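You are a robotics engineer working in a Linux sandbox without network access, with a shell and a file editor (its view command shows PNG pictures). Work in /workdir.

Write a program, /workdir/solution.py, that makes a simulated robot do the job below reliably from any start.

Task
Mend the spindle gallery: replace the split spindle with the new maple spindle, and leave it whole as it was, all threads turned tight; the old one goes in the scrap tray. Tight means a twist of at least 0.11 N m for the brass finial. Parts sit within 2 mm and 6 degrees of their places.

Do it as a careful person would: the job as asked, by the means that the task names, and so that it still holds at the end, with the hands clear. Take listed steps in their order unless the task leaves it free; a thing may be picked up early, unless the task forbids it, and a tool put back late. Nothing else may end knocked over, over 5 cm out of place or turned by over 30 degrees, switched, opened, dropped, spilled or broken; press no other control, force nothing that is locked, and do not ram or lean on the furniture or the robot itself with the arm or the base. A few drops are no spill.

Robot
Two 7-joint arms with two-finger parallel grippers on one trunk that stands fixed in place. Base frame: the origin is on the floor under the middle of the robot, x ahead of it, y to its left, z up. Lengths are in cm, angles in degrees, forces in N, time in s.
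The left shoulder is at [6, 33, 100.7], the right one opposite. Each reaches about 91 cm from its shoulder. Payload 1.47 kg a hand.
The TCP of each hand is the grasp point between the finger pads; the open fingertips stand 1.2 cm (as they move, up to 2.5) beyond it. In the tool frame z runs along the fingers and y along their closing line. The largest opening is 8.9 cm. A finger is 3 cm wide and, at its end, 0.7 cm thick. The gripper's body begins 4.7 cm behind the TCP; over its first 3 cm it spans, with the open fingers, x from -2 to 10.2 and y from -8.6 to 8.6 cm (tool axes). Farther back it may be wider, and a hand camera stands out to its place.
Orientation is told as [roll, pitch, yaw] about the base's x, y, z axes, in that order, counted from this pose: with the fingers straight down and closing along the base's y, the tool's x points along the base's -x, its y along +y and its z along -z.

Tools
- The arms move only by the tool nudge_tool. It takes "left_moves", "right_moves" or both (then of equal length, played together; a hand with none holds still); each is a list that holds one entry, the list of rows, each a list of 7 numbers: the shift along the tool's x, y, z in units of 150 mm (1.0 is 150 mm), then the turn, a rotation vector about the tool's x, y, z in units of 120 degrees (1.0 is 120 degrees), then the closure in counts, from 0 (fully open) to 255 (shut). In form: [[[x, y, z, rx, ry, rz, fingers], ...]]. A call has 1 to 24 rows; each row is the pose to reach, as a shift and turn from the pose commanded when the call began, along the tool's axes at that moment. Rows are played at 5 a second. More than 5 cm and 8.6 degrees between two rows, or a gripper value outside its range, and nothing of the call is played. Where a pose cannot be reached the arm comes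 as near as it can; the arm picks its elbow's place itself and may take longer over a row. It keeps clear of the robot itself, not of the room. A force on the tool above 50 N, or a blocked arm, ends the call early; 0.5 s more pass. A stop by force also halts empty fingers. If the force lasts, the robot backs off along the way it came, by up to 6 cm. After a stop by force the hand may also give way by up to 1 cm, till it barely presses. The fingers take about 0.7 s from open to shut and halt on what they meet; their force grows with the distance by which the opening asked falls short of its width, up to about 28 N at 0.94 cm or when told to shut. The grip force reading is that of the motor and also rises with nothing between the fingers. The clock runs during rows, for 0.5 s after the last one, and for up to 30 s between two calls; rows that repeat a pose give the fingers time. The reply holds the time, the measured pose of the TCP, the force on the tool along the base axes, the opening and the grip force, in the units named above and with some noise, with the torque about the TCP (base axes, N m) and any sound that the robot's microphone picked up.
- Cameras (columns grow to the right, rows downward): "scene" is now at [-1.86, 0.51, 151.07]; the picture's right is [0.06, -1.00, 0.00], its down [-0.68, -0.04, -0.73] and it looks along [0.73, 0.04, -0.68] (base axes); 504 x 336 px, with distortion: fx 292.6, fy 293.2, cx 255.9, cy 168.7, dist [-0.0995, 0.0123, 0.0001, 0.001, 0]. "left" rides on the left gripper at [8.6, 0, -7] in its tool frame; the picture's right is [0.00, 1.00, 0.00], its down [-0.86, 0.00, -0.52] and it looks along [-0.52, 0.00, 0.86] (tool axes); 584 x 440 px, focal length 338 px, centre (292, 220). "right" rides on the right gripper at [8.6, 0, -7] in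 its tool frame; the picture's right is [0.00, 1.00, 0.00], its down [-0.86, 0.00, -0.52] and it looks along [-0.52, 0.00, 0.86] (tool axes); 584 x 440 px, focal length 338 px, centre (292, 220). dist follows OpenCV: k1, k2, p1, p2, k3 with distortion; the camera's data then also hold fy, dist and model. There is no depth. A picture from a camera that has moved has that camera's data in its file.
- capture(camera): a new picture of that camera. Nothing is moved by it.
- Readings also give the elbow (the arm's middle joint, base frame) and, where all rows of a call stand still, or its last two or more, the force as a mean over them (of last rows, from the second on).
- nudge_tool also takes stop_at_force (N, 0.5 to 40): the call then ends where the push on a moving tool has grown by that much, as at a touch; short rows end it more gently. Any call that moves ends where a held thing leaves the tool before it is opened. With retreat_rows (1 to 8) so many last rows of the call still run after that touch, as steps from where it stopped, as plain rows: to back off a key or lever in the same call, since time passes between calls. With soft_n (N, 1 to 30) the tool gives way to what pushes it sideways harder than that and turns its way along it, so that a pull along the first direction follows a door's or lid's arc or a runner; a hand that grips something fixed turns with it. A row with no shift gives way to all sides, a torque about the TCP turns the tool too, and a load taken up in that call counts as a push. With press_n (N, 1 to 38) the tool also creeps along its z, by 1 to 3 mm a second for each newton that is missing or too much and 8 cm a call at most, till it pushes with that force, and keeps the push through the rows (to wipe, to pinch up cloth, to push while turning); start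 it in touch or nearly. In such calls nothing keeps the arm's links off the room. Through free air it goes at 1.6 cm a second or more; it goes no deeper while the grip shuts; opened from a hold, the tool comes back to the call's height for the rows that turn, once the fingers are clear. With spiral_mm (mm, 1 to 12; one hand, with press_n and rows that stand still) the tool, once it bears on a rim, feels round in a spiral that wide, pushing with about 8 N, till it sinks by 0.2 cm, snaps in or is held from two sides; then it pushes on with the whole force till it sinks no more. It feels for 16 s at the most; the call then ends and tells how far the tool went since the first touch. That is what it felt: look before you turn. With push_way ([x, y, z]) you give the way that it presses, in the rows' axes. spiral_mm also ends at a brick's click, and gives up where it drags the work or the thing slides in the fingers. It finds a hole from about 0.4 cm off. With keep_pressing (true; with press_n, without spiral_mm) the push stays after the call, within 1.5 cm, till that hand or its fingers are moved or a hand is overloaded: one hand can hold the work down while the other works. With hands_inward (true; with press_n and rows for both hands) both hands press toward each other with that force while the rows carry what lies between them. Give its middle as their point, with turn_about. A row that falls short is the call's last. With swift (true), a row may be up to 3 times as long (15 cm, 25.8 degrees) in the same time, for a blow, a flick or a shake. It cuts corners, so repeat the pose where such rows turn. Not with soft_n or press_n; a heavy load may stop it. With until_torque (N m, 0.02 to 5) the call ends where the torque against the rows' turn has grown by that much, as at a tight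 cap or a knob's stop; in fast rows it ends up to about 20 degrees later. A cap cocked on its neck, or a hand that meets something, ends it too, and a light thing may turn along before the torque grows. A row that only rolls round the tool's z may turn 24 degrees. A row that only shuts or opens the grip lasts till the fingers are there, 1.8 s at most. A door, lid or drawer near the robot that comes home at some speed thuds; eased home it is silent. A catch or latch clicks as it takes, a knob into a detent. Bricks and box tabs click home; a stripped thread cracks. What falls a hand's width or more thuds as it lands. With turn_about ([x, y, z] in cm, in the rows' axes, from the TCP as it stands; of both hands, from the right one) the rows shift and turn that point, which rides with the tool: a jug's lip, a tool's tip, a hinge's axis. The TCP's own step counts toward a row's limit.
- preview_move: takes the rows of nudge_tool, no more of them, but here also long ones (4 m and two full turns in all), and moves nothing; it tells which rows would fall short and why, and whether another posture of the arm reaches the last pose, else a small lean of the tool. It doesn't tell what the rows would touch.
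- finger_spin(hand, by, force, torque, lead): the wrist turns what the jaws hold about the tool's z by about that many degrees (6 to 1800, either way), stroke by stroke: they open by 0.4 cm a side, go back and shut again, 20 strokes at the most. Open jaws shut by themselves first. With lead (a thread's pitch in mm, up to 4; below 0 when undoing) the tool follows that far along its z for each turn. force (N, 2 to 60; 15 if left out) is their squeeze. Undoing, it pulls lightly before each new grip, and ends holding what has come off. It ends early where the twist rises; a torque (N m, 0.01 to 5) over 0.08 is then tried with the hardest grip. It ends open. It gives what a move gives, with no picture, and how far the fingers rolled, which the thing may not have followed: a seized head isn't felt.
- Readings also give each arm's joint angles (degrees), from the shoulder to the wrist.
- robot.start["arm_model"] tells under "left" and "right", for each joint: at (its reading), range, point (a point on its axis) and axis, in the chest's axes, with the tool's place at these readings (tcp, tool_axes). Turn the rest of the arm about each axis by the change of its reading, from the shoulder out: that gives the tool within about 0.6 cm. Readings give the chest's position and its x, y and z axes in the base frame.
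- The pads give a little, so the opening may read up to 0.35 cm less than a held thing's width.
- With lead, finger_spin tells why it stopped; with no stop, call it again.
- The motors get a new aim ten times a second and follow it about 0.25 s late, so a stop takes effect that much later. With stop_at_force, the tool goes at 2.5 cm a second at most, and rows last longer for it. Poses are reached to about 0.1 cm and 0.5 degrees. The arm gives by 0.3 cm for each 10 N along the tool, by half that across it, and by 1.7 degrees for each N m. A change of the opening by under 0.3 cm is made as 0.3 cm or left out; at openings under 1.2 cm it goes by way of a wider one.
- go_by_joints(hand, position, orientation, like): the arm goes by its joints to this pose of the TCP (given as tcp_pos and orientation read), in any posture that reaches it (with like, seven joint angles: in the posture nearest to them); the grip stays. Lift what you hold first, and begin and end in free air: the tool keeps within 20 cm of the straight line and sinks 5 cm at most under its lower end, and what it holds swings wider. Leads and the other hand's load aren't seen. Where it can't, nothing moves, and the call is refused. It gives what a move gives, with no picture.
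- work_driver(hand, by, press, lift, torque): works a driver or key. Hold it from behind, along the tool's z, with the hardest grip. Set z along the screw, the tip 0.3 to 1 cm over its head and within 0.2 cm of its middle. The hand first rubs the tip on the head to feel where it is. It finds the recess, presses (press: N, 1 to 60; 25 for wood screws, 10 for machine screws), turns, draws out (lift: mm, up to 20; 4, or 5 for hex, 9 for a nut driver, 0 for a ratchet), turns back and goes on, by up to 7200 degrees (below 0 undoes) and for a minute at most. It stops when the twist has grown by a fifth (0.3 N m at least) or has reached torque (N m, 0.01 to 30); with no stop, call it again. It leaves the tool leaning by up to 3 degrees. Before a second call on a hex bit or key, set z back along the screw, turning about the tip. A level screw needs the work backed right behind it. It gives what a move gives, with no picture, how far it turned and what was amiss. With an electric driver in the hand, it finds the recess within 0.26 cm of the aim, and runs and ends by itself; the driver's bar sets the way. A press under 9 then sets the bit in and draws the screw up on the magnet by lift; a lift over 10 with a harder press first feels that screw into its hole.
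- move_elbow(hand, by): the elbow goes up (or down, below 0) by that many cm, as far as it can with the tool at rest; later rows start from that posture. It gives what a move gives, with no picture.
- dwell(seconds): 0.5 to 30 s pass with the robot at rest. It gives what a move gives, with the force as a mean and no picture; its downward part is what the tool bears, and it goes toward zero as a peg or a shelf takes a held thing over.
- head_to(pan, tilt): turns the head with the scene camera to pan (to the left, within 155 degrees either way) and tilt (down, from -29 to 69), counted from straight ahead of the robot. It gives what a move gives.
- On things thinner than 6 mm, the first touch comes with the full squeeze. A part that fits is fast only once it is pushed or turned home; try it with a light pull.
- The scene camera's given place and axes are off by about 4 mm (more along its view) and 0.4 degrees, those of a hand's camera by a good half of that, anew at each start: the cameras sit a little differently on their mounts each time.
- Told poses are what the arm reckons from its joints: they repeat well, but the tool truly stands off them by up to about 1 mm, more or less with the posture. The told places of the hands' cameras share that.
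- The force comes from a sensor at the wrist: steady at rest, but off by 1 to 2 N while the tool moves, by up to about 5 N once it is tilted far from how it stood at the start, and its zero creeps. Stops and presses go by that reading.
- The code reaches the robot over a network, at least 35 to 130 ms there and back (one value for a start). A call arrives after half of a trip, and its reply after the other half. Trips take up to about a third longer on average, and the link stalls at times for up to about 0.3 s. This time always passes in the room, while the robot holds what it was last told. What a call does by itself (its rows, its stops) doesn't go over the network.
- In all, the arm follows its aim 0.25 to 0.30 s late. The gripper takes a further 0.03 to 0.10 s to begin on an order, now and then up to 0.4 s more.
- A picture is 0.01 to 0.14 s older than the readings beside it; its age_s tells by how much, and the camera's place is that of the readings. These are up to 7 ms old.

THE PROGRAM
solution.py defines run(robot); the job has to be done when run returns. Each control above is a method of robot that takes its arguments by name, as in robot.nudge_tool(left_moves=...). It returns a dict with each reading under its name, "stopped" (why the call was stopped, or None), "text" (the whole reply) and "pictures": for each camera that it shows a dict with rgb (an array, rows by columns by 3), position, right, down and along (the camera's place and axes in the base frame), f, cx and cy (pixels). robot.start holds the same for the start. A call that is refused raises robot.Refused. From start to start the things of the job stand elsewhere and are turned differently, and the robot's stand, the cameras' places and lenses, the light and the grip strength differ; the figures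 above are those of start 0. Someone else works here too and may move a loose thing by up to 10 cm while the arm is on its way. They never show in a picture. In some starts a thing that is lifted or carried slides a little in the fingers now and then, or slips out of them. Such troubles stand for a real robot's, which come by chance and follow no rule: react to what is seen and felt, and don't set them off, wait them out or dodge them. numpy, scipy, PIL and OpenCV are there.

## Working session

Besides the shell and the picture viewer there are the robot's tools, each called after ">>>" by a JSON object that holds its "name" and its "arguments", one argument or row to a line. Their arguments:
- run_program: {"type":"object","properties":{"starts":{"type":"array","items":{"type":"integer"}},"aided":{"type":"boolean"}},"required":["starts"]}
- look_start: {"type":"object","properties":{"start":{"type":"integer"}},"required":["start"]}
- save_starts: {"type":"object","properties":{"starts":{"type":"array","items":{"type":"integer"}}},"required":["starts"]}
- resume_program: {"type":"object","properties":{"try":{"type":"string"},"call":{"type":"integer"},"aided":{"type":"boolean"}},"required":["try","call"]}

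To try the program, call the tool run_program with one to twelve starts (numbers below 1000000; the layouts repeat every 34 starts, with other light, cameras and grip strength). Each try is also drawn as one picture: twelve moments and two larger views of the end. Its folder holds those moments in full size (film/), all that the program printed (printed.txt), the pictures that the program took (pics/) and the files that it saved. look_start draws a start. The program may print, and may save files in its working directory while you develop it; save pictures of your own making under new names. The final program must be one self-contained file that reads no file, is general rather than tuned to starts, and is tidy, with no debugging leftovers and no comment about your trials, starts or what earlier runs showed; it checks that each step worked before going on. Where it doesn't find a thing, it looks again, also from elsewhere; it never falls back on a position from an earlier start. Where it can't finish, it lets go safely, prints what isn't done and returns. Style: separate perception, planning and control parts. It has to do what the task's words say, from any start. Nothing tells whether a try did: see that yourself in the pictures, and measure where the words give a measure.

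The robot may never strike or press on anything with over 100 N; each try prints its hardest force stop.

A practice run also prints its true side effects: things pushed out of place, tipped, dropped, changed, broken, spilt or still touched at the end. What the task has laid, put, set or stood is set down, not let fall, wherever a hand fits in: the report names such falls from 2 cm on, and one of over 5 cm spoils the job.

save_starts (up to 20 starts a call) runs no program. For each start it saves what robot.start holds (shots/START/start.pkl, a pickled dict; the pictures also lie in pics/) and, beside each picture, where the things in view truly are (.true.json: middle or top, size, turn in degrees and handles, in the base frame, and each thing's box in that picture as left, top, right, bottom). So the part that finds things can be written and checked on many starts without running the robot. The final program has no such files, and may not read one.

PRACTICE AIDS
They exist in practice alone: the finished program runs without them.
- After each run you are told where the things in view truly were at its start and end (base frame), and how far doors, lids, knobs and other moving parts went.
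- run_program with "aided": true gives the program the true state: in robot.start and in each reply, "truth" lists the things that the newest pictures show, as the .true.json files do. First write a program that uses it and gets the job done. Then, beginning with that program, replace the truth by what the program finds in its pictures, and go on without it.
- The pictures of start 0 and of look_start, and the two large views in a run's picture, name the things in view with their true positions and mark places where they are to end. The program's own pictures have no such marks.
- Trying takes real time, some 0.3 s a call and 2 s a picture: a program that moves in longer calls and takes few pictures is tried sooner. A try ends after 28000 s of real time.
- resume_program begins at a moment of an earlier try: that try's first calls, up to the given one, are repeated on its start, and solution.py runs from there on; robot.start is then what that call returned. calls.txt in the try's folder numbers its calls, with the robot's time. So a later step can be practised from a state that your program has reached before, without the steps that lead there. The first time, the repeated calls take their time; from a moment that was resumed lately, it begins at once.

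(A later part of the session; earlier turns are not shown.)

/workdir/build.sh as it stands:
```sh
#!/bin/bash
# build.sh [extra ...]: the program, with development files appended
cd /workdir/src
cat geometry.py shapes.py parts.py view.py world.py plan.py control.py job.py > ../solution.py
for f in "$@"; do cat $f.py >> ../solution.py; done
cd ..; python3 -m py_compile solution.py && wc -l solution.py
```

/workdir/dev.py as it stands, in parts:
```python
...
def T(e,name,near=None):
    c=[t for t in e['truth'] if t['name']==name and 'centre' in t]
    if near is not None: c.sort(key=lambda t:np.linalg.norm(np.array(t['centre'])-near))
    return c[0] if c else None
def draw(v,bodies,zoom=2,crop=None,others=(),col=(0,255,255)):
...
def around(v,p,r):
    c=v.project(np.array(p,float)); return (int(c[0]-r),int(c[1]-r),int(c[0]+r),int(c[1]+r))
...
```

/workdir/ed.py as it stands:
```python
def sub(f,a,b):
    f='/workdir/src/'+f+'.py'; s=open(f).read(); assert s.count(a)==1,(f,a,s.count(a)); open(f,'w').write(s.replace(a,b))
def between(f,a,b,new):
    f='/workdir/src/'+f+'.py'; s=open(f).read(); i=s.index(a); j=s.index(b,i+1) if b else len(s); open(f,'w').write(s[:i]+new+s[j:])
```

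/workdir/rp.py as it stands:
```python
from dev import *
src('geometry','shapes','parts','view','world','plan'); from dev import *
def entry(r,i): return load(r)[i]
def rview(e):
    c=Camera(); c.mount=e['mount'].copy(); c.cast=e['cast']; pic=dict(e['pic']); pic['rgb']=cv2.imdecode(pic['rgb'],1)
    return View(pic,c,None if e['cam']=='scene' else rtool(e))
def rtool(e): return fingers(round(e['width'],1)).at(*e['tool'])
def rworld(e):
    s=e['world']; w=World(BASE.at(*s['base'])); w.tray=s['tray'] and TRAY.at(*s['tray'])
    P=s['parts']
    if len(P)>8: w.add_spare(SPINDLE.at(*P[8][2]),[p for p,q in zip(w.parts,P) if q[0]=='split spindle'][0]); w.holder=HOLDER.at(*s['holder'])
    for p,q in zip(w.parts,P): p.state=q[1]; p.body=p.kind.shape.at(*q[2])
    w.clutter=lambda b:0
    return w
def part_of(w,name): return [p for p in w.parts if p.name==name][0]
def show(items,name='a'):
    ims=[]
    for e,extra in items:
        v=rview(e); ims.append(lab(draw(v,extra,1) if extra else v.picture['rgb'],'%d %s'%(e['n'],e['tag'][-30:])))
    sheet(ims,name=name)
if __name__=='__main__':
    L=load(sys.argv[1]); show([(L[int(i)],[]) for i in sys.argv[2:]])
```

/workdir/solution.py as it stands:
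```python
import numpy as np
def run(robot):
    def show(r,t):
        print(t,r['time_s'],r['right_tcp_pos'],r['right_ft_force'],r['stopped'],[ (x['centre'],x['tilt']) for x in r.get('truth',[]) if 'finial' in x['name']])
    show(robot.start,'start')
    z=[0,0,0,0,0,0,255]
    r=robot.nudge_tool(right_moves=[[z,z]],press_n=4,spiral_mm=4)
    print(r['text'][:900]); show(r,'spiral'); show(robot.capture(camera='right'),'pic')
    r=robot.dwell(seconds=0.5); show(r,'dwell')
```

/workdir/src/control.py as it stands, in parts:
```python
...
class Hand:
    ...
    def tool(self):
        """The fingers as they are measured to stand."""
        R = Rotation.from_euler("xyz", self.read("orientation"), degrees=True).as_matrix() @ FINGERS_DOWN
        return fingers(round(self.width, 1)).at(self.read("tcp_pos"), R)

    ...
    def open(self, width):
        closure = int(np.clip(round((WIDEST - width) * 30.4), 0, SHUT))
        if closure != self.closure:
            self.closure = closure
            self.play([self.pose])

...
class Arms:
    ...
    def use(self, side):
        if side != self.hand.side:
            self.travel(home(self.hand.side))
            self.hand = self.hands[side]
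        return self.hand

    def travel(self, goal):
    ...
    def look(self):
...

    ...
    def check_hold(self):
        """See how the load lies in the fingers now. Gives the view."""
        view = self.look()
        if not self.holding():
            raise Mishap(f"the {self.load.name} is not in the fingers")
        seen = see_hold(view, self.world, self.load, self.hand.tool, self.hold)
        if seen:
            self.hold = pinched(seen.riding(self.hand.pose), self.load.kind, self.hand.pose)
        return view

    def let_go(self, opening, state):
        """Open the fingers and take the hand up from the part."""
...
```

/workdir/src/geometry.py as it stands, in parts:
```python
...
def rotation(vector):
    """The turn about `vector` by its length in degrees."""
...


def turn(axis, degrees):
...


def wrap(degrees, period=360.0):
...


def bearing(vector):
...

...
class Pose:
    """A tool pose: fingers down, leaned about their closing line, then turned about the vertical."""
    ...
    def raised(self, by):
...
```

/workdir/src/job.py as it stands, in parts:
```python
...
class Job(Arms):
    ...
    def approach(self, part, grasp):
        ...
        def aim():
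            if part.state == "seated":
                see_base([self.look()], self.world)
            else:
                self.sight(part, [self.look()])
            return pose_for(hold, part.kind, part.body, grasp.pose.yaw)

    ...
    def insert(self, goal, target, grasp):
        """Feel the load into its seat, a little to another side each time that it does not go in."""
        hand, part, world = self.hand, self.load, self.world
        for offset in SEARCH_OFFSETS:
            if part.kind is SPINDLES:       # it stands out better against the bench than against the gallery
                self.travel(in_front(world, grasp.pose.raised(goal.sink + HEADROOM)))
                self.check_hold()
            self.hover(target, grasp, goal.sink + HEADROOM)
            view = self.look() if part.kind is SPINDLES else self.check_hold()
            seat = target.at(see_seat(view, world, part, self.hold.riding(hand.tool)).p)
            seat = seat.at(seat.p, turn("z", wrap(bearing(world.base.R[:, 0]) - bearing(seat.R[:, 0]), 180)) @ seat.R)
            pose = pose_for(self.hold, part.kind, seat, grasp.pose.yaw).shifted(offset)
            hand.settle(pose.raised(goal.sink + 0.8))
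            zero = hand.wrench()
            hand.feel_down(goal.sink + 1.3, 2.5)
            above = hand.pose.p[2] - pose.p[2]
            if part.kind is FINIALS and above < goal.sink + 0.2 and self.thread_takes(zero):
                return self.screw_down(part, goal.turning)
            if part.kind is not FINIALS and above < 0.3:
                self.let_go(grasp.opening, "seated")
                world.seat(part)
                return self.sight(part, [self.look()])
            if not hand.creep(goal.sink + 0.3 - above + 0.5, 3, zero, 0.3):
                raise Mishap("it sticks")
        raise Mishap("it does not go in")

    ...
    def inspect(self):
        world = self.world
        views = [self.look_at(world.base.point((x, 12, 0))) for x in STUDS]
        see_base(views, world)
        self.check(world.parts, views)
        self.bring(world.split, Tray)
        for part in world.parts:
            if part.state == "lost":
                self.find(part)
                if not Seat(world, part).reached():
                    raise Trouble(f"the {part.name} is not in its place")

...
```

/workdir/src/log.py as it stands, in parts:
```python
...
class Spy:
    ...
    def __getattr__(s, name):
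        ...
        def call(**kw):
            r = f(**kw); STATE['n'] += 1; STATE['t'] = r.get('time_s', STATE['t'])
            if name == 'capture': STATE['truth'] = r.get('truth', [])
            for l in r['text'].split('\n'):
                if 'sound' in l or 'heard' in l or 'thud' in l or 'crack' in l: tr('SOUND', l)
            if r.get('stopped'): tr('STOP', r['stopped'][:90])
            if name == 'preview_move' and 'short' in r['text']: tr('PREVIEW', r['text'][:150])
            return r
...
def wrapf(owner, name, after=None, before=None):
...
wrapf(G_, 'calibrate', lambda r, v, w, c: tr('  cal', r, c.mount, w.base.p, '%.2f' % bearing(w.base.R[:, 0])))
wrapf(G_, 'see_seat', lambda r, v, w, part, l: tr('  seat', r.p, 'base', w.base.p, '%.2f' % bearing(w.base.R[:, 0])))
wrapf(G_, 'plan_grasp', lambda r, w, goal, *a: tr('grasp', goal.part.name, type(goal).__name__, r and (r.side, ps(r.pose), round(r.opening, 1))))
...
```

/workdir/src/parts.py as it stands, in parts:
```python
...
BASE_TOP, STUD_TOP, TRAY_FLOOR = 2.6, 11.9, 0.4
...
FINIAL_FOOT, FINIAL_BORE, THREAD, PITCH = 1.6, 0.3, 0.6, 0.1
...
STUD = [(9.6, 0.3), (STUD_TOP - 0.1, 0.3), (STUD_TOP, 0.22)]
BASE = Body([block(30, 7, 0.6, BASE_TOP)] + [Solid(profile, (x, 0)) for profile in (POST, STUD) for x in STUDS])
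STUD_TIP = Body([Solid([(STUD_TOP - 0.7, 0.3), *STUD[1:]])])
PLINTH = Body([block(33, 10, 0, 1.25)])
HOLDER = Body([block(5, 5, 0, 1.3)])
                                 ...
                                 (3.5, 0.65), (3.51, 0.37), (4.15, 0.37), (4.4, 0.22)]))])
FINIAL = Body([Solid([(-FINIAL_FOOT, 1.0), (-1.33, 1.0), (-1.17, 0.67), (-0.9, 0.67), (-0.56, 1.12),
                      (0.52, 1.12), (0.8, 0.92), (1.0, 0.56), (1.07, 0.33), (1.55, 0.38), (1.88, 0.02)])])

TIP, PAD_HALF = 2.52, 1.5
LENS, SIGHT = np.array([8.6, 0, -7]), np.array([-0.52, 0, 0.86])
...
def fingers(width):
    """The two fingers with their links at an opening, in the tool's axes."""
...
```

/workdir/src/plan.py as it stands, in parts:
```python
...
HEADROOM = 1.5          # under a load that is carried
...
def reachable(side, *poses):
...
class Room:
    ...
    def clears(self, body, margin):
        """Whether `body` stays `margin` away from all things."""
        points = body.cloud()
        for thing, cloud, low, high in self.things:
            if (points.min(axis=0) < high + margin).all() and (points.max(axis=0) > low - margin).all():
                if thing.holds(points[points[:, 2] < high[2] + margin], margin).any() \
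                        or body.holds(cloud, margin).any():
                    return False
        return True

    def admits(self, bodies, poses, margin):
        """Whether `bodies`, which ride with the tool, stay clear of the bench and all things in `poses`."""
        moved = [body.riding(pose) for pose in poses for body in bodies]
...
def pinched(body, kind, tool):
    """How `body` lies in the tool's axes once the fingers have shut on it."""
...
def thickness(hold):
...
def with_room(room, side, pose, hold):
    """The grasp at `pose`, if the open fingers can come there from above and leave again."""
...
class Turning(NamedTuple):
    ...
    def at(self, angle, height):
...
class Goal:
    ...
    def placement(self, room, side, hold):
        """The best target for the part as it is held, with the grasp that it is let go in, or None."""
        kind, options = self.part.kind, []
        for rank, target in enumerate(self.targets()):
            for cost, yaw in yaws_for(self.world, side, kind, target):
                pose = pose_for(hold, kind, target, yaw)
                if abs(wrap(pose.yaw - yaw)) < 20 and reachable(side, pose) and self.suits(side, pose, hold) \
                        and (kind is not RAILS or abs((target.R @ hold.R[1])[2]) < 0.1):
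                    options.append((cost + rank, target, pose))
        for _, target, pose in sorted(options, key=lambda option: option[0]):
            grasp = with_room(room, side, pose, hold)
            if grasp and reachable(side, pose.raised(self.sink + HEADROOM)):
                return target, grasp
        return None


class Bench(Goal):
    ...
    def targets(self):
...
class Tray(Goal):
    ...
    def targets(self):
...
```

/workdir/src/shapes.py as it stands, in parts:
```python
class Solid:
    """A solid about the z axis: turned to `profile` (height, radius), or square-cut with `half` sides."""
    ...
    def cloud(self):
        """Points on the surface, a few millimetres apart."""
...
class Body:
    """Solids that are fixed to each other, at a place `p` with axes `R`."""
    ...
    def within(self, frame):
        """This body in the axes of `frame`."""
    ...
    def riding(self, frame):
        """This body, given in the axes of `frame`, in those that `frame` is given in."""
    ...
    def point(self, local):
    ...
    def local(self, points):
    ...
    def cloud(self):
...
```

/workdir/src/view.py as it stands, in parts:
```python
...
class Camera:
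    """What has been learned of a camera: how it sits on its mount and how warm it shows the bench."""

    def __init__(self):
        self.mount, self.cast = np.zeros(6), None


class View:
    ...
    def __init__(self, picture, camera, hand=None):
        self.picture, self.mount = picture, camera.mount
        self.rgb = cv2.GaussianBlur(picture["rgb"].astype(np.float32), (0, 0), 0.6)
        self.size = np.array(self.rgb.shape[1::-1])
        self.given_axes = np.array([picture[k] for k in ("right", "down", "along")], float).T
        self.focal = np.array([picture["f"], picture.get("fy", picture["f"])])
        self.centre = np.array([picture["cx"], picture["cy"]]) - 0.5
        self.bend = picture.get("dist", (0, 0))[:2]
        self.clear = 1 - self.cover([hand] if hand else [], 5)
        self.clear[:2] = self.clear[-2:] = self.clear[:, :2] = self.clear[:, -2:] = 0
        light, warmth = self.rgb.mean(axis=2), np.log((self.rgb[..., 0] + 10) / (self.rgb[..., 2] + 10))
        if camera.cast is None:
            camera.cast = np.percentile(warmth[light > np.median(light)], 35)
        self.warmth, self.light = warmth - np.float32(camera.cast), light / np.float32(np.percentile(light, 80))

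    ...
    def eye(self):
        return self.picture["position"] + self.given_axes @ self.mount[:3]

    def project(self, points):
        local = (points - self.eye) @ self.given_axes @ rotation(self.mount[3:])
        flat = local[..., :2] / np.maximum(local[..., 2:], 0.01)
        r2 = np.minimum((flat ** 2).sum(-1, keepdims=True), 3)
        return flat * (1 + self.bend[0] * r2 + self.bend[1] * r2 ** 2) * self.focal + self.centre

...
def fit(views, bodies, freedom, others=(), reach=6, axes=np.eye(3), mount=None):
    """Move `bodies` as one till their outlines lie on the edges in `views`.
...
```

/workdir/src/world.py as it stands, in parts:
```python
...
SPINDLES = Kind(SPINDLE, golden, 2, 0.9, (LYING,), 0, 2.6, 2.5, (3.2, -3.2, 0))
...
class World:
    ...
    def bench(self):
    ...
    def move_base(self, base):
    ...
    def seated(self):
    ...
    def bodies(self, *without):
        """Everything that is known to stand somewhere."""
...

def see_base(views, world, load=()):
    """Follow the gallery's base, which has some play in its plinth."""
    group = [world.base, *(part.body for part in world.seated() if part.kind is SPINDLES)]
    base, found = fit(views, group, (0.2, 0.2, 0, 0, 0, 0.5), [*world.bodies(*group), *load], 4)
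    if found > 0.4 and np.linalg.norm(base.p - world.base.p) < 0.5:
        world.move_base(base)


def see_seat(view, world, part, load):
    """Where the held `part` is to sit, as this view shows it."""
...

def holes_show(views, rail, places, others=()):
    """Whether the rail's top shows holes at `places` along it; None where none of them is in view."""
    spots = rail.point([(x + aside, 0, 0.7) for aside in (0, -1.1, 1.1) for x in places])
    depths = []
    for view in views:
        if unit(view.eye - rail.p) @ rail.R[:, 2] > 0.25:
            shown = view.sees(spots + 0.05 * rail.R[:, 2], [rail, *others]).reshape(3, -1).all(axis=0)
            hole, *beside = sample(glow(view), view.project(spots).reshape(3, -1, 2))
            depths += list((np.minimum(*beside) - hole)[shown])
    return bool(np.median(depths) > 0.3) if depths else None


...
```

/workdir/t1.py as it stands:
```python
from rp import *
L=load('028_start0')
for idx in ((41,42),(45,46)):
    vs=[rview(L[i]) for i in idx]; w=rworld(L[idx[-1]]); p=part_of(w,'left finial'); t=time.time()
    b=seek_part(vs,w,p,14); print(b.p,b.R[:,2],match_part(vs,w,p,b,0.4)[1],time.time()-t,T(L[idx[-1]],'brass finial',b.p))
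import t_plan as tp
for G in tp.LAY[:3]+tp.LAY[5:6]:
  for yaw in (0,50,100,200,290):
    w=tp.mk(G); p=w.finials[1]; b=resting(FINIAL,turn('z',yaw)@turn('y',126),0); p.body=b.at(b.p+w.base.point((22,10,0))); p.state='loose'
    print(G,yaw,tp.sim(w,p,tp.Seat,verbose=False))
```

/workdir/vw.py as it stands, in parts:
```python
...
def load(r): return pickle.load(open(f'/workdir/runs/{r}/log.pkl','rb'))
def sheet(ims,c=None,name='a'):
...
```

```bash
cd /workdir && cat > t_base.py <<'E'
from rp import *
def truebase(e,last):
    P=np.array([t['centre'] for t in e['truth'] if t['name']=='maple spindle' and 'centre' in t])
    if len(P)<3: return last
    k=np.round((P[:,1]-last.p[1])/4.25); d=P[:,:2]-np.c_[0*k,4.25*k]
    return BASE.at([*d.mean(0),80],turn('z',90))
for run in sys.argv[1:]:
    L=load(run); G=T(L[0],'gallery rail')['centre']; tb=BASE.at([G[0],G[1],80],turn('z',90)); print(run)
    for i,e in enumerate(L):
        tb=truebase(e,tb)
        if i<9 or not ('insert' in e['tag'] or 'approach' in e['tag']): continue
        v=rview(e); w=rworld(e); t=rtool(e)
        if abs(w.base.local(t.p)[1])>4: continue
        est=w.base; w.move_base(tb.at([*tb.p[:2],w.bench]))
        load_=[part_of(w,e['load']).kind.shape.at(*e['hold']).riding(t)] if e['load'] else []
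        group=[w.base,*(p.body for p in w.seated() if p.kind is SPINDLES)]
        b,f=fit([v],group,(0.4,0.4,0,0,0,0.5),[*w.bodies(*group),*load_],7)
        yaw=bearing(t.R[:,1])-90; d=b.p-w.base.p
        print(' %2d %-5s %-13s yaw %4.0f at %5.1f  world %s tool %s yaw %.2f f %.2f  used %s'%(i,e['cam'],e['load'],yaw,w.base.local(t.p)[0],d[:2],(d@Pose(t.p,yaw).R)[:2],bearing(b.R[:,0])-90,f,(est.p-tb.p)[:2]))
E
python3 t_base.py 029_start103 029_start110
```

```text
029_start103
  9 right None          yaw -165 at -12.7  world [-0.03  0.03] tool [-0.02 -0.04] yaw 0.07 f 0.67  used [-0.04  0.05]
 13 left  None          yaw -195 at  12.9  world [-0.23  0.14] tool [-0.25 -0.08] yaw -0.33 f 0.75  used [-0.03  0.01]
 22 left  None          yaw   90 at  -2.6  world [-0.13  0.18] tool [-0.18  0.13] yaw -0.16 f 0.93  used [-0.13  0.04]
 26 right None          yaw   90 at   4.3  world [0.01 0.07] tool [-0.07 -0.01] yaw 0.01 f 0.66  used [-0.13  0.21]
 31 left  None          yaw  -90 at  23.5  world [-0.25  0.24] tool [ 0.24 -0.25] yaw -0.32 f 0.73  used [0.01 0.07]
 32 left  None          yaw  -90 at  23.6  world [-0.2   0.15] tool [ 0.14 -0.2 ] yaw 0.03 f 0.60  used [0.01 0.07]
 35 left  new spindle   yaw  -90 at   4.5  world [-0.15  0.23] tool [ 0.23 -0.15] yaw -0.22 f 0.60  used [0.01 0.07]
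 36 left  None          yaw  -90 at   4.5  world [-0.15  0.24] tool [ 0.24 -0.15] yaw -0.29 f 0.64  used [-0.16  0.15]
 46 left  rail          yaw   90 at  -2.1  world [-0.1  0.2] tool [-0.2  0.1] yaw -0.16 f 0.95  used [-0.16  0.15]
 47 left  rail          yaw   90 at  -2.4  world [-0.11  0.18] tool [-0.18  0.11] yaw -0.18 f 0.93  used [-0.1  0.2]
 48 left  rail          yaw   90 at  -2.3  world [-0.09  0.2 ] tool [-0.2   0.09] yaw -0.19 f 0.94  used [-0.11  0.19]
 49 left  None          yaw   90 at  -2.3  world [-0.1   0.16] tool [-0.16  0.1 ] yaw -0.19 f 0.96  used [-0.09  0.17]
 53 left  left finial   yaw  -76 at  13.1  world [-0.16  0.19] tool [ 0.22 -0.11] yaw -0.17 f 0.75  used [-0.09  0.17]
 54 left  left finial   yaw  -75 at  13.1  world [-0.14  0.22] tool [ 0.25 -0.08] yaw -0.15 f 0.73  used [-0.16  0.21]
 55 left  None          yaw -194 at  12.9  world [-0.07  0.19] tool [-0.12 -0.16] yaw -0.05 f 0.74  used [-0.14  0.3 ]
 59 right right finial  yaw  -45 at -12.5  world [-0.01  0.06] tool [0.05 0.04] yaw 0.20 f 0.64  used [-0.14  0.3 ]
 60 right right finial  yaw  -45 at -12.6  world [-0.01  0.08] tool [0.07 0.05] yaw 0.23 f 0.66  used [-0.22  0.22]
 61 right right finial  yaw  -46 at -12.6  world [-0.    0.06] tool [0.05 0.04] yaw 0.20 f 0.65  used [-0.23  0.07]
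 62 right right finial  yaw  -45 at -12.6  world [-0.    0.04] tool [0.03 0.03] yaw 0.21 f 0.64  used [-0.21  0.05]
 63 right right finial  yaw  -45 at -12.6  world [-0.01  0.06] tool [0.05 0.04] yaw 0.20 f 0.64  used [-0.21  0.03]
 64 right right finial  yaw  -45 at -12.6  world [-0.01  0.05] tool [0.04 0.03] yaw 0.22 f 0.66  used [-0.22  0.05]
 65 right right finial  yaw  -45 at -12.6  world [-0.01  0.07] tool [0.05 0.04] yaw 0.23 f 0.65  used [-0.21  0.03]
 66 right right finial  yaw  -45 at -12.6  world [-0.01  0.05] tool [0.04 0.03] yaw 0.21 f 0.64  used [-0.22  0.05]
 67 right None          yaw -165 at -12.8  world [0.04 0.06] tool [ 0.05 -0.05] yaw -0.12 f 0.62  used [-0.24  0.14]
029_start110
  9 right None          yaw -150 at -12.9  world [ 0.12 -0.05] tool [0.08 0.1 ] yaw -0.16 f 0.69  used [ 0.12 -0.01]
 13 left  None          yaw -195 at  12.9  world [-0.02  0.21] tool [-0.07 -0.2 ] yaw -0.13 f 0.75  used [ 0.09 -0.05]
 17 left  None          yaw -270 at  -2.4  world [0.08 0.31] tool [-0.3  -0.08] yaw -0.33 f 0.98  used [-0.07  0.11]
 21 left  None          yaw  -90 at   4.6  world [0.   0.12] tool [0.12 0.  ] yaw -0.54 f 0.71  used [0.05 0.3 ]
 26 left  None          yaw  -91 at  23.7  world [-0.1   0.14] tool [ 0.14 -0.1 ] yaw -0.35 f 0.70  used [0.   0.12]
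 27 left  None          yaw  -90 at  23.6  world [-0.04  0.19] tool [ 0.19 -0.04] yaw -0.05 f 0.56  used [0.   0.12]
 30 left  new spindle   yaw  -91 at   4.3  world [0.06 0.26] tool [0.26 0.06] yaw -0.55 f 0.61  used [0.   0.12]
 31 left  None          yaw  -90 at   4.4  world [0.06 0.24] tool [0.24 0.05] yaw -0.50 f 0.68  used [0.06 0.26]
 36 left  rail          yaw   90 at  -2.2  world [0.19 0.23] tool [-0.23 -0.19] yaw -0.31 f 0.93  used [0.06 0.26]
 37 left  None          yaw   90 at  -2.3  world [0.17 0.28] tool [-0.28 -0.17] yaw -0.36 f 0.96  used [0.2  0.24]
 41 left  left finial   yaw  -75 at  13.1  world [-0.03  0.28] tool [0.28 0.05] yaw -0.38 f 0.63  used [0.2  0.24]
 42 left  None          yaw -195 at  13.1  world [-0.01  0.19] tool [-0.06 -0.18] yaw -0.72 f 0.73  used [0.05 0.28]
 46 right right finial  yaw  -30 at -12.5  world [ 0.12 -0.06] tool [-0.13  0.01] yaw -0.61 f 0.69  used [0.05 0.28]
 47 right right finial  yaw  -30 at -12.5  world [ 0.11 -0.04] tool [-0.11  0.02] yaw -0.59 f 0.69  used [0.11 0.14]
 48 right right finial  yaw  -30 at -12.5  world [ 0.12 -0.04] tool [-0.12  0.02] yaw -0.58 f 0.67  used [ 0.11 -0.04]
 49 right None          yaw -150 at -12.9  world [ 0.05 -0.04] tool [0.03 0.06] yaw -0.36 f 0.66  used [0.05 0.13]
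```

```bash
cd /workdir && cat > t_base.py <<'E'
from rp import *
import glob
def truebase(e,last):
    P=np.array([t['centre'] for t in e['truth'] if t['name']=='maple spindle' and 'centre' in t])
    if len(P)<3: return last
    k=np.round((P[:,1]-last.p[1])/4.25); d=P[:,:2]-np.c_[0*k,4.25*k]
    return BASE.at([*d.mean(0),80],turn('z',90))
def multi(v,w,load_,starts,prior,reach):
    group=[w.base,*(p.body for p in w.seated() if p.kind is SPINDLES)]; others=[*w.bodies(*group),*load_]
    return max((fit([v],[b.at(b.p+[*s,0]) for b in group],(prior,prior,0,0,0,0.5),others,reach) for s in starts),key=lambda r:r[1])
S1=[(0,0)]; S5=[(0,0),(.15,.15),(-.15,.15),(.15,-.15),(-.15,-.15)]
res={}
for d in sorted(glob.glob('runs/029*')):
    run=d[5:]; L=load(run); G=T(L[0],'gallery rail')['centre']; tb=BASE.at([G[0],G[1],80],turn('z',90))
    anchors=dict(zip(('left','right'),[BASE.at(np.array(l.split('[')[2].split(']')[0].split(),float),turn('z',float(l.split()[-1]))) for l in open(d+'/trace.txt') if 'cal True' in l]))
    for i,e in enumerate(L):
        tb=truebase(e,tb)
        if i<9 or not ('insert' in e['tag'] or 'approach' in e['tag']): continue
        v=rview(e); w=rworld(e); t=rtool(e)
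        if abs(w.base.local(t.p)[1])>4 or abs(w.base.local(t.p)[0])>16: continue
        load_=[part_of(w,e['load']).kind.shape.at(*e['hold']).riding(t)] if e['load'] else []
        A=anchors[e['cam']]; off=A.p-[G[0],G[1],80]; w.move_base(A)
        for name,a in dict(one4=(S1,0.2,4),one7=(S1,0.3,7),five4=(S5,0.2,4),five6=(S5,0.3,6)).items():
            b,f=multi(v,w,load_,*a); x=np.clip(w.base.local(t.p)[0],-12.8,12.8)
            res.setdefault(name,{}).setdefault((run,e['cam']),[]).append((b.point((x,0,0))-tb.point((x,0,0)))[:2])
for name,r in res.items():
    dev=np.concatenate([np.array(v)-np.median(v,axis=0) for v in r.values()]); print(name,len(dev),dev.std(0),np.sort(np.linalg.norm(dev,axis=1))[-8:])
for k,v in res['five6'].items(): print(k,np.median(v,axis=0),end=' ')
E
python3 t_base.py
```

```text
one4 122 [0.03 0.03] [0.08 0.08 0.09 0.09 0.1  0.1  0.11 0.14]
one7 122 [0.03 0.03] [0.07 0.08 0.08 0.08 0.09 0.1  0.1  0.11]
five4 122 [0.03 0.03] [0.08 0.08 0.08 0.09 0.1  0.11 0.12 0.12]
five6 122 [0.03 0.03] [0.08 0.08 0.08 0.09 0.1  0.1  0.1  0.11]
('029_start1', 'right') [-0.   -0.07] ('029_start1', 'left') [ 0.19 -0.02] ('029_start102', 'right') [0.01 0.05] ('029_start102', 'left') [-0.08  0.07] ('029_start103', 'right') [0.04 0.06] ('029_start103', 'left') [-0.11  0.22] ('029_start104', 'right') [-0.1  -0.01] ('029_start104', 'left') [ 0.09 -0.03] ('029_start105', 'right') [-0.09  0.  ] ('029_start105', 'left') [-0.07 -0.09] ('029_start106', 'right') [-0.03  0.02] ('029_start106', 'left') [ 0.13 -0.09] ('029_start107', 'left') [ 0.11 -0.13] ('029_start108', 'right') [-0.13 -0.05] ('029_start108', 'left') [ 0.05 -0.12] ('029_start109', 'right') [-0.04  0.  ] ('029_start109', 'left') [-0.01 -0.05] ('029_start110', 'right') [-0.01 -0.04] ('029_start110', 'left')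 [0.08 0.28] 
```

```bash
cd /workdir && cat > t_hold.py <<'E'
from rp import *
import glob
def truebase(e,last):
    P=np.array([t['centre'] for t in e['truth'] if t['name']=='maple spindle' and 'centre' in t])
    if len(P)<3: return last
    k=np.round((P[:,1]-last.p[1])/4.25); a,b=np.polyfit(4.25*k,P[:,0],1)
    return BASE.at([b,(P[:,1]-4.25*k).mean(),80],turn('z',90-np.degrees(a)*0.8))
R={}
for d in sorted(glob.glob('runs/%s*'%sys.argv[1])):
    run=d[5:]; L=load(run); G=T(L[0],'gallery rail')['centre']; tb=BASE.at([G[0],G[1],80],turn('z',90))
    anchors=dict(zip(('left','right'),[BASE.at(np.array(l.split('[')[2].split(']')[0].split(),float),turn('z',float(l.split()[-1]))) for l in open(d+'/trace.txt') if 'cal True' in l]))
    for i,e in enumerate(L):
        tb=truebase(e,tb)
        if not (e['load'] and 'finial' in e['load'] and 'insert' in e['tag'] and 'insert' not in L[i-1]['tag']): continue
        v=rview(e); w=rworld(e); t=rtool(e); p=part_of(w,e['load']); e0=L[i-1]; v0=rview(e0); t0=rtool(e0)
        h0=FINIAL.at(*e0['hold']); w.move_base(anchors[e['cam']]); load_=[FINIAL.at(*e['hold']).riding(t)]
        group=[w.base,*(q.body for q in w.seated() if q.kind is SPINDLES)]
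        b,f=fit([v],group,(0.3,0.3,0,0,0,0.5),[*w.bodies(*group),*load_],7); w.move_base(b)
        seat=p.seat.riding(b); tip=STUD_TIP.at(seat.p-UP*FINIAL_SEAT); s,fs=fit([v],[tip],(0.15,0.15,0,0,0,0),load_,4)
        ts=p.seat.riding(tb).p; tf=np.array(T(e,'brass finial',load_[0].p)['centre']); Rz=Pose(t.p,bearing(t.R[:,1])-90).R
        def hf(v,t,h,fr): return fit([v],[h.riding(t)],fr,w.bodies(),6,t.R)[0].within(t)
        H=dict(pick=h0,first=hf(v0,t0,h0,(0.3,0.15,0.5,0,3,0)),firstx=hf(v0,t0,h0,(0.02,0.15,0.5,0,1,0)),hover=hf(v,t,h0,(0.3,0.15,0.5,0,3,0)),hoverx=hf(v,t,h0,(0.02,0.15,0.5,0,1,0)))
        for hn,h in H.items():
            for sn,sp in dict(base=seat.p,tip=s.p).items():
                R.setdefault((hn,sn),[]).append((((h.riding(t).p-tf)-(sp-ts))@Rz)[:2])
        print(run[4:],e['cam'][0],'first',H['first'].p-h0.p,'hover',H['hover'].p-h0.p,'tip',((s.p-tip.p)@Rz)[:2],'%.2f'%fs,'rel',R['pick','base'][-1])
for k,r in R.items(): r=np.array(r); print(k,'mean',r.mean(0),'sd',r.std(0),'max',np.sort(np.linalg.norm(r,axis=1))[-3:])
E
python3 t_hold.py 029
```

```text
start1 l first [-0.02  0.12  0.06] hover [-0.03  0.1   0.08] tip [ 0.02 -0.01] 0.59 rel [-0.07 -0.11]
start1 r first [-0.07 -0.01 -0.03] hover [-0.14 -0.06  0.  ] tip [0.01 0.01] 0.69 rel [0.04 0.05]
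start102 l first [-0.03 -0.09  0.04] hover [-0.01 -0.06  0.02] tip [ 0.02 -0.01] 0.60 rel [-0.11  0.07]
start102 r first [0.   0.03 0.03] hover [ 0.05 -0.02  0.06] tip [0.05 0.03] 0.47 rel [-0.17  0.03]
start103 l first [-0.13 -0.14  0.14] hover [-0.11 -0.12  0.12] tip [0.02 0.  ] 0.70 rel [-0.03  0.15]
start103 r first [-0.04 -0.01  0.09] hover [0.1  0.02 0.12] tip [0.04 0.01] 0.55 rel [-0.18 -0.15]
start104 l first [-0.04  0.11 -0.04] hover [-0.01  0.09 -0.02] tip [ 0.02 -0.  ] 0.59 rel [-0.11 -0.07]
start104 r first [-0.08  0.   -0.07] hover [-0.13 -0.04 -0.02] tip [ 0.04 -0.01] 0.71 rel [-0.01  0.06]
start105 l first [-0.08 -0.07  0.05] hover [-0.06 -0.05  0.03] tip [-0.02  0.01] 0.67 rel [-0.03  0.03]
start105 r first [-0.05  0.06  0.03] hover [-0.04 -0.03  0.12] tip [0.   0.01] 0.62 rel [-0.02  0.05]
start106 l first [-0.01  0.02  0.02] hover [ 0.01  0.02 -0.03] tip [ 0.03 -0.02] 0.65 rel [-0.09 -0.14]
start106 r first [0.05 0.03 0.05] hover [-0.04 -0.05  0.05] tip [ 0.03 -0.02] 0.68 rel [-0.03  0.04]
start108 l first [-0.02  0.07  0.02] hover [-0.01  0.02  0.05] tip [ 0.01 -0.  ] 0.60 rel [ 0.01 -0.01]
start108 r first [-0.01  0.    0.02] hover [-0.08 -0.07  0.04] tip [ 0.02 -0.02] 0.66 rel [-0.07  0.1 ]
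start109 l first [ 0.06 -0.02  0.11] hover [ 0.04 -0.05  0.1 ] tip [ 0.02 -0.  ] 0.57 rel [-0.05  0.07]
start109 r first [-0.07  0.07  0.  ] hover [-0.01 -0.03 -0.06] tip [0.02 0.01] 0.68 rel [-0.03  0.01]
start110 l first [-0.03  0.07  0.04] hover [-0.07  0.1   0.01] tip [-0.01  0.02] 0.66 rel [-0.01 -0.07]
start110 r first [ 0.08 -0.04  0.01] hover [0.07 0.02 0.08] tip [ 0.   -0.01] 0.58 rel [-0.25 -0.04]
('pick', 'base') mean [-0.07  0.  ] sd [0.07 0.08] max [0.17 0.23 0.25]
('pick', 'tip') mean [-0.09  0.01] sd [0.08 0.08] max [0.21 0.25 0.27]
('first', 'base') mean [-0.09  0.02] sd [0.06 0.07] max [0.17 0.18 0.27]
('first', 'tip') mean [-0.11  0.02] sd [0.07 0.07] max [0.19 0.21 0.31]
('firstx', 'base') mean [-0.07  0.02] sd [0.07 0.07] max [0.17 0.24 0.25]
('firstx', 'tip') mean [-0.09  0.02] sd [0.07 0.07] max [0.2  0.25 0.28]
('hover', 'base') mean [-0.09 -0.01] sd [0.05 0.04] max [0.15 0.15 0.18]
('hover', 'tip') mean [-0.11 -0.  ] sd [0.05 0.05] max [0.18 0.18 0.18]
('hoverx', 'base') mean [-0.07 -0.01] sd [0.06 0.05] max [0.15 0.21 0.23]
('hoverx', 'tip') mean [-0.08 -0.  ] sd [0.07 0.05] max [0.18 0.24 0.25]
```

```bash
cd /workdir && cat > t_prof.py <<'E'
from rp import *
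import glob
from scipy.optimize import minimize
# pictures of a finial that stands on the bench or sits in the fingers
V=[]
for d in sorted(glob.glob('runs/029*')):
    L=load(d[5:])
    for i,e in enumerate(L):
        if e['load'] and 'finial' in e['load'] and 'check_hold' in e['tag'] and 'insert' not in e['tag']:
            t=rtool(e); b=FINIAL.at(*e['hold']).riding(t)
            if b.R[2,2]>0.99: V.append((rview(e),b,t))
V=V[::2]; print(len(V))
e=V[3]; ims=[]
for v,b,t in V[:12:2]:
    b,f=fit([v],[b],(0.3,0.15,0.5,0,3,0),[],6,t.R); ims.append(draw(v,[b],3.3,around(v,b.p,60)))
sheet(ims)
E
python3 t_prof.py
```

```text
28
```

View /workdir/pics/a.png

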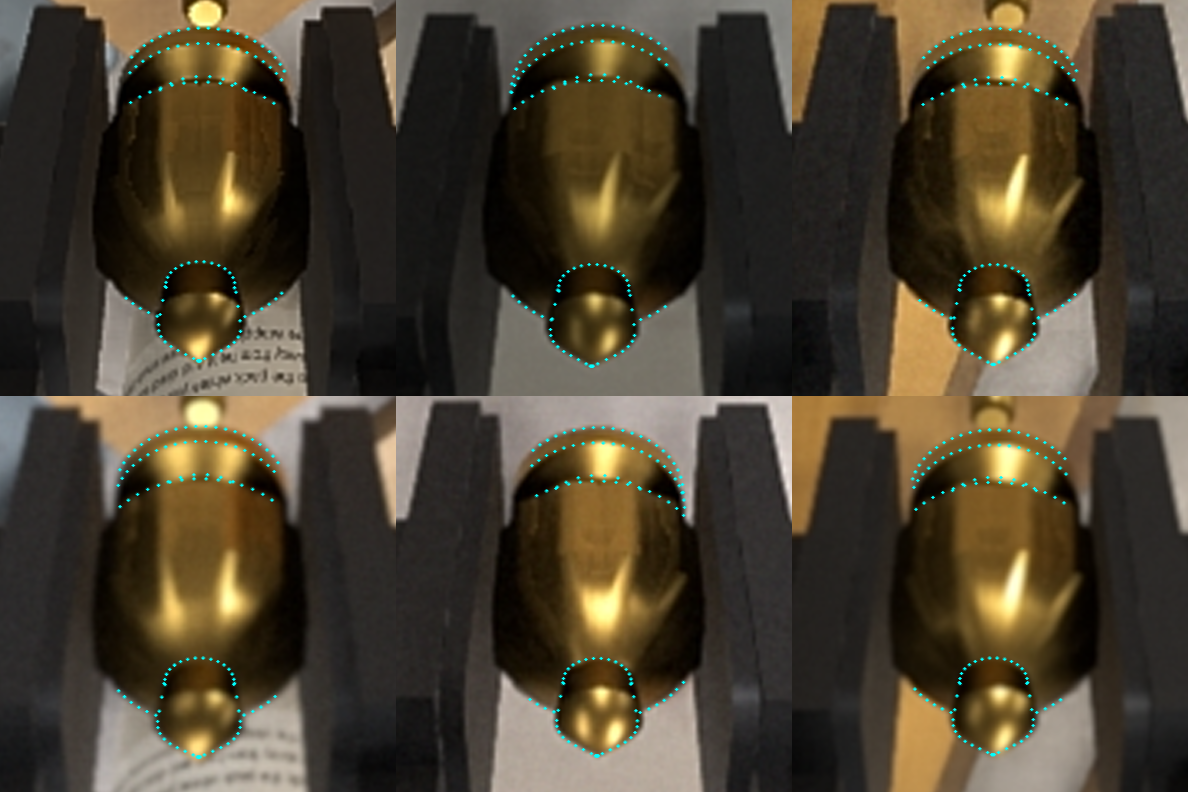

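```bash
cd /workdir && for v in "1.0 1.12 1.88" "0.97 1.12 1.88" "0.96 1.11 1.87" "0.94 1.11 1.86"; do set -- $v; sed -e "s/^R={}/R={}; FINIAL=Body([Solid([(-1.6,$1),(-1.33,$1),(-1.17,0.67),(-0.9,0.67),(-0.56,$2),(0.52,$2),(0.8,0.92),(1.0,0.56),(1.07,0.33),(1.55,0.38),($3,0.02)])])/" t_hold.py > t1.py; echo $v; python3 t1.py 029 | grep "^('\(hover\|first\)', 'base"; done
```

```text
1.0 1.12 1.88
('first', 'base') mean [-0.09  0.02] sd [0.06 0.07] max [0.17 0.18 0.27]
('hover', 'base') mean [-0.09 -0.01] sd [0.05 0.04] max [0.15 0.15 0.18]
0.97 1.12 1.88
('first', 'base') mean [-0.05  0.02] sd [0.06 0.07] max [0.12 0.13 0.25]
('hover', 'base') mean [-0.05 -0.  ] sd [0.04 0.04] max [0.11 0.11 0.13]
0.96 1.11 1.87
('first', 'base') mean [-0.02  0.02] sd [0.06 0.07] max [0.11 0.11 0.23]
('hover', 'base') mean [-0.02 -0.  ] sd [0.04 0.04] max [0.09 0.11 0.13]
0.94 1.11 1.86
('first', 'base') mean [0.01 0.01] sd [0.07 0.07] max [0.12 0.14 0.22]
('hover', 'base') mean [ 0.02 -0.01] sd [0.04 0.04] max [0.08 0.12 0.13]
```

```bash
cd /workdir && cat > e1.py <<'E'
from ed import *
between('shapes','FINIAL = Body','TIP, PAD','''FINIAL = Body([Solid([(-FINIAL_FOOT, 0.95), (-1.33, 0.95), (-1.17, 0.67), (-0.9, 0.67), (-0.56, 1.11),
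                      (0.52, 1.11), (0.8, 0.92), (1.0, 0.56), (1.07, 0.33), (1.55, 0.38), (1.87, 0.02)])])

''')
sub('shapes','''STUD_TIP = Body([Solid([(STUD_TOP - 0.7, 0.3), *STUD[1:]])])
''','')
sub('view','''    """What has been learned of a camera: how it sits on its mount and how warm it shows the bench."""

    def __init__(self):
        self.mount, self.cast = np.zeros(6), None
''','''    """What has been learned of a camera: how it sits on its mount, how warm it shows the bench, and
    where it first saw the gallery's base. Each arm reckons its place a little differently."""

    def __init__(self):
        self.mount, self.cast, self.base = np.zeros(6), None, None
''')
sub('view','self.picture, self.mount = picture, camera.mount','self.picture, self.camera = picture, camera')
sub('view','self.given_axes @ self.mount[:3]','self.given_axes @ self.camera.mount[:3]')
sub('view','rotation(self.mount[3:])','rotation(self.camera.mount[3:])')
sub('world','''        return False
    world.move_base(base)
    return True
''','''        return False
    camera.base = base
    world.move_base(base)
    return True
''')
between('world','def see_base(','def holes_show','''def see_base(view, world, load=()):
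    """Follow the gallery's base, which has some play in its plinth."""
    world.move_base(view.camera.base)
    group = [world.base, *(part.body for part in world.seated() if part.kind is SPINDLES)]
    base, found = fit([view], group, (0.3, 0.3, 0, 0, 0, 0.5), [*world.bodies(*group), *load], 7)
    if found > 0.4 and np.linalg.norm(base.p - world.base.p) < 0.5:
        world.move_base(base)


''')
sub('control','''            self.hand = self.hands[side]
        return''','''            self.hand = self.hands[side]
            self.world.move_base(self.cameras[side].base or self.world.base)
        return''')
sub('control','''        if seen:
            self.hold = pinched(seen.riding(self.hand.pose), self.load.kind, self.hand.pose)
''','''        if seen:
            self.hold = pinched(seen.riding(self.hand.pose), self.load.kind, self.hand.pose)
            # The load is midway between the fingers, so what it seems to be off is the camera's error.
            view.camera.mount[0] -= np.clip(seen.p[1], -0.15, 0.15)
''')
sub('job','see_base([self.look()], self.world)','see_base(self.look(), self.world)')
sub('job','''            seat = target.at(see_seat(view, world, part, self.hold.riding(hand.tool)).p)
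            seat = seat.at(seat.p, turn("z", wrap(bearing(world.base.R[:, 0]) - bearing(seat.R[:, 0]), 180)) @ seat.R)
''','''            see_base(view, world, [self.hold.riding(hand.tool)])
            seat = max(goal.targets(), key=lambda seat: (seat.R * target.R).sum())
''')
sub('job','''        see_base(views, world)
''','')
sub('plan','''            grasp = with_room(room, side, pose, hold)
            if grasp and reachable(side, pose.raised(self.sink + HEADROOM)):
                return target, grasp
''','''            if not self.sink:       # where the fingers would reach the bench first, the part has a little way to fall
                lowest = fingers(round(thickness(hold), 1)).riding(pose).cloud()[:, 2].min()
                pose = pose.raised(np.clip(self.world.bench + 0.15 - lowest, 0, 0.7))
            grasp = with_room(room, side, pose, hold)
            if grasp and reachable(side, pose.raised(self.sink + HEADROOM)):
                return target, grasp
''')
sub('log','''wrapf(G_, 'see_seat', lambda r, v, w, part, l: tr('  seat', r.p, 'base', w.base.p, '%.2f' % bearing(w.base.R[:, 0])))''',
'''wrapf(G_, 'see_base', lambda r, v, w, l=(): l and tr('  seat', w.base.p, '%.2f' % bearing(w.base.R[:, 0])))
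def fin(r, s, t, a, h):
    c = [x for x in STATE.get('live', []) if x['name'] == 'brass finial']
    if c: STATE.setdefault('fin', []).append('%.2f/%.2f/%.1f' % (s.hand.pose.p[2], s.hand.tool.p[2], min(c, key=lambda x: np.linalg.norm(x['centre'] - t.centre))['centre'][2]))
wrapf(Job, 'regrip', fin)
wrapf(Job, 'unscrew', lambda r, s, f: tr('  unscrewed', *STATE.pop('fin', [])[::-1][:30:3][::-1]))''')
sub('log',"            if name == 'capture': STATE","            STATE['live'] = r.get('truth', [])\n            if name == 'capture': STATE")
E
python3 e1.py && ./build.sh log
```

```text
Traceback (most recent call last):
  File "/workdir/e1.py", line 2, in <module>
    between('shapes','FINIAL = Body','TIP, PAD','''FINIAL = Body([Solid([(-FINIAL_FOOT, 0.95), (-1.33, 0.95), (-1.17, 0.67), (-0.9, 0.67), (-0.56, 1.11),
    ~~~~~~~^^^^^^^^^^^^^^^^^^^^^^^^^^^^^^^^^^^^^^^^^^^^^^^^^^^^^^^^^^^^^^^^^^^^^^^^^^^^^^^^^^^^^^^^^^^^^^^^^^^^^^^^^^^^^^^^^^^^^^^^^^^^^^^^^^^^^^^^^^^^^^
  File "/workdir/ed.py", line 4, in between
    f='/workdir/src/'+f+'.py'; s=open(f).read(); i=s.index(a); j=s.index(b,i+1) if b else len(s); open(f,'w').write(s[:i]+new+s[j:])
                                                   ~~~~~~~^^^
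ValueError: substring not found
```

>>> {"name": "run_program", "arguments": {
  "starts": [107,103],
  "aided": true
}}

```text
start 107: the program crashed; ended at 13 s after 2 calls; force stops 0; side effects: none; picture: runs/031_start107/film.png
truly, at the start (base frame, cm): maple spindle middle [70.0, 24.5, 86.1], turned -90.0 degrees; new maple spindle middle [67.0, 39.5, 85.1], turned -90.0 degrees; maple spindle middle [70.0, 16.0, 86.1], turned -90.0 degrees; maple spindle middle [70.0, 11.7, 86.1], turned -90.0 degrees; maple spindle middle [70.0, 7.5, 86.1], turned -90.0 degrees; gallery rail middle [70.0, 16.0, 90.3], turned -90.0 degrees; brass finial middle [70.0, 28.8, 92.7], turned -90.0 degrees; brass finial middle [70.0, 3.2, 92.7], turned -90.0 degrees; split spindle middle [70.0, 20.2, 86.1], turned -90.0 degrees; scrap tray top [67.0, -8.5, 80.4], turned -90.0 degrees
truly, at the end (base frame, cm): maple spindle middle [70.0, 24.5, 86.1], turned -90.0 degrees; new maple spindle middle [67.0, 39.5, 85.1], turned -90.0 degrees; maple spindle middle [70.0, 16.0, 86.1], turned -90.0 degrees; maple spindle middle [70.0, 11.7, 86.1], turned -90.0 degrees; maple spindle middle [70.0, 7.5, 86.1], turned -90.0 degrees; gallery rail middle [70.0, 16.0, 90.3], turned -90.0 degrees; brass finial middle [70.0, 28.8, 92.7], turned -90.0 degrees; brass finial middle [70.0, 3.2, 92.7], turned -90.0 degrees; split spindle middle [70.0, 20.2, 86.1], turned -90.0 degrees; scrap tray top [67.0, -8.5, 80.4], turned -90.0 degrees; scrap tray middle [67.0, -8.5, 81.2], turned -90.0 degrees
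start 0.0 [38.56, -6.97, 117.07] [0.0, 0.0, 0.0] None [([70.0, 28.8, 92.7], 0), ([70.0, 3.2, 92.7], 0)]
time_s: 13.2
left_tcp_pos: [35.99, 29.06, 114.37]
left_orientation: [-0.1, 0.0, -0.2]
left_ft_force: [0.1, 0.1, 0.0]
left_mean force: [0.06, -0.01, 0.02]
left_wrist_torque: [-0.01, 0.02, 0.0]
left_width: 8.88
left_gripper_force: 0.1
left_joint angles: [82.7, -51.7, -38.5, 113.9, -30.8, 108.0, -134.2]
left_elbow: [6.59, 53.71, 122.11]
right_tcp_pos: [38.53, -6.91, 109.13]
right_orientation: [0.0, 0.0, 0.0]
right_ft_force: [0.1, -0.3, 0.6]
right_mean force: [0.24, -0.01, 0.43]
right_wrist_torque: [0.05, 0.01, 0.0]
right_width: 0.0
right_gripper_force: 22.9
right_joint angles: [35.0, -11.8, 3.3, 109.0, 0.7, 82.8, -141.9]
right_elbow: [5.1, -33.2, 130.49]
right joints allow a turn about the tool's z of: [320.0, -30.0]
chest position: [0.0, 0.01, 100.7]
chest axes: [[1.0, 0.0, 0.0], [0.0, 1.0, 0.0], [0.0, 0.0, 1.0]]
head pan, tilt: [8.4, 42.6]
spiral 13.2 [38.53, -6.91, 109.13] [0.1, -0.3, 0.6] None [([70.0, 28.8, 92.7], 0), ([70.0, 3.2, 92.7], 0)]
Traceback (most recent call last):
  File "solution.py", line 8, in run
    print(r['text'][:900]); show(r,'spiral'); show(robot.capture(camera='right'),'pic')
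                                              ~~~~^^^^^^^^^^^^^^^^^^^^^^^^^^^^^^^^^^^^^
  File "solution.py", line 4, in show
    print(t,r['time_s'],r['right_tcp_pos'],r['right_ft_force'],r['stopped'],[ (x['centre'],x['tilt']) for x in r.get('truth',[]) if 'finial' in x['name']])
            ~^^^^^^^^^^
KeyError: 'time_s'

start 103: the program crashed; ended at 13 s after 2 calls; force stops 0; side effects: none; picture: runs/031_start103/film.png
truly, at the start (base frame, cm): maple spindle middle [65.0, 4.5, 86.1], turned -90.0 degrees; new maple spindle middle [62.0, 19.5, 85.1], turned -90.0 degrees; maple spindle middle [65.0, -4.0, 86.1], turned -90.0 degrees; maple spindle middle [65.0, -8.3, 86.1], turned -90.0 degrees; maple spindle middle [65.0, -12.5, 86.1], turned -90.0 degrees; gallery rail middle [65.0, -4.0, 90.3], turned -90.0 degrees; brass finial middle [65.0, 8.8, 92.7], turned -90.0 degrees; brass finial middle [65.0, -16.8, 92.7], turned -90.0 degrees; split spindle middle [65.0, 0.2, 86.1], turned -90.0 degrees; scrap tray top [62.0, -28.5, 80.4], turned -90.0 degrees; gallery base middle [65.0, -4.0, 86.3], turned -90.0 degrees; scrap tray middle [62.0, -28.5, 81.2], turned -90.0 degrees
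truly, at the end (base frame, cm): maple spindle middle [65.0, 4.5, 86.1], turned -90.0 degrees; new maple spindle middle [62.0, 19.5, 85.1], turned -90.0 degrees; maple spindle middle [65.0, -4.0, 86.1], turned -90.0 degrees; maple spindle middle [65.0, -8.3, 86.1], turned -90.0 degrees; maple spindle middle [65.0, -12.5, 86.1], turned -90.0 degrees; gallery rail middle [65.0, -4.0, 90.3], turned -90.0 degrees; brass finial middle [65.0, 8.8, 92.7], turned -90.0 degrees; brass finial middle [65.0, -16.8, 92.7], turned -90.0 degrees; split spindle middle [65.0, 0.2, 86.1], turned -90.0 degrees; scrap tray top [62.0, -28.5, 80.4], turned -90.0 degrees; scrap tray middle [62.0, -28.5, 81.2], turned -90.0 degrees; gallery base middle [65.0, -4.0, 86.3], turned -90.0 degrees
start 0.0 [35.37, -16.82, 113.81] [0.0, 0.0, 0.0] None [([65.0, 8.8, 92.7], 0), ([65.0, -16.8, 92.7], 0)]
time_s: 13.2
left_tcp_pos: [37.28, 12.04, 109.28]
left_orientation: [0.0, 0.0, 0.0]
left_ft_force: [0.0, -0.1, -0.1]
left_mean force: [-0.02, -0.02, 0.0]
left_wrist_torque: [0.0, 0.0, 0.0]
left_width: 8.88
left_gripper_force: 0.1
left_joint angles: [53.3, -20.5, -15.7, 115.9, -5.5, 83.9, -140.9]
left_elbow: [3.81, 38.31, 129.89]
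right_tcp_pos: [35.37, -16.83, 105.77]
right_orientation: [0.0, 0.0, 0.0]
right_ft_force: [0.2, -0.1, 0.1]
right_mean force: [0.28, 0.0, -0.05]
right_wrist_torque: [0.02, 0.03, 0.0]
right_width: 0.0
right_gripper_force: 22.1
right_joint angles: [60.2, -31.4, -23.9, 128.1, -12.4, 81.2, -138.6]
right_elbow: [2.3, -43.7, 128.2]
right joints allow a turn about the tool's z of: [360.0, -100.0]
chest position: [0.0, -0.02, 100.69]
chest axes: [[1.0, 0.0, 0.0], [0.0, 1.0, 0.0], [0.0, 0.0, 1.0]]
head pan, tilt: [-7.7, 45.0]
spiral 13.2 [35.37, -16.83, 105.77] [0.2, -0.1, 0.1] None [([65.0, 8.8, 92.7], 0), ([65.0, -16.8, 92.7], 0)]
Traceback (most recent call last):
  File "solution.py", line 8, in run
    print(r['text'][:900]); show(r,'spiral'); show(robot.capture(camera='right'),'pic')
                                              ~~~~^^^^^^^^^^^^^^^^^^^^^^^^^^^^^^^^^^^^^
  File "solution.py", line 4, in show
    print(t,r['time_s'],r['right_tcp_pos'],r['right_ft_force'],r['stopped'],[ (x['centre'],x['tilt']) for x in r.get('truth',[]) if 'finial' in x['name']])
            ~^^^^^^^^^^
KeyError: 'time_s'
```

```bash
cd /workdir && sed -i "s/between('shapes'/between('parts'/; s/sub('shapes'/sub('parts'/" e1.py && python3 e1.py && ./build.sh log && python3 -m pyflakes solution.py 2>/dev/null | head
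```

```text
1728 solution.py
```

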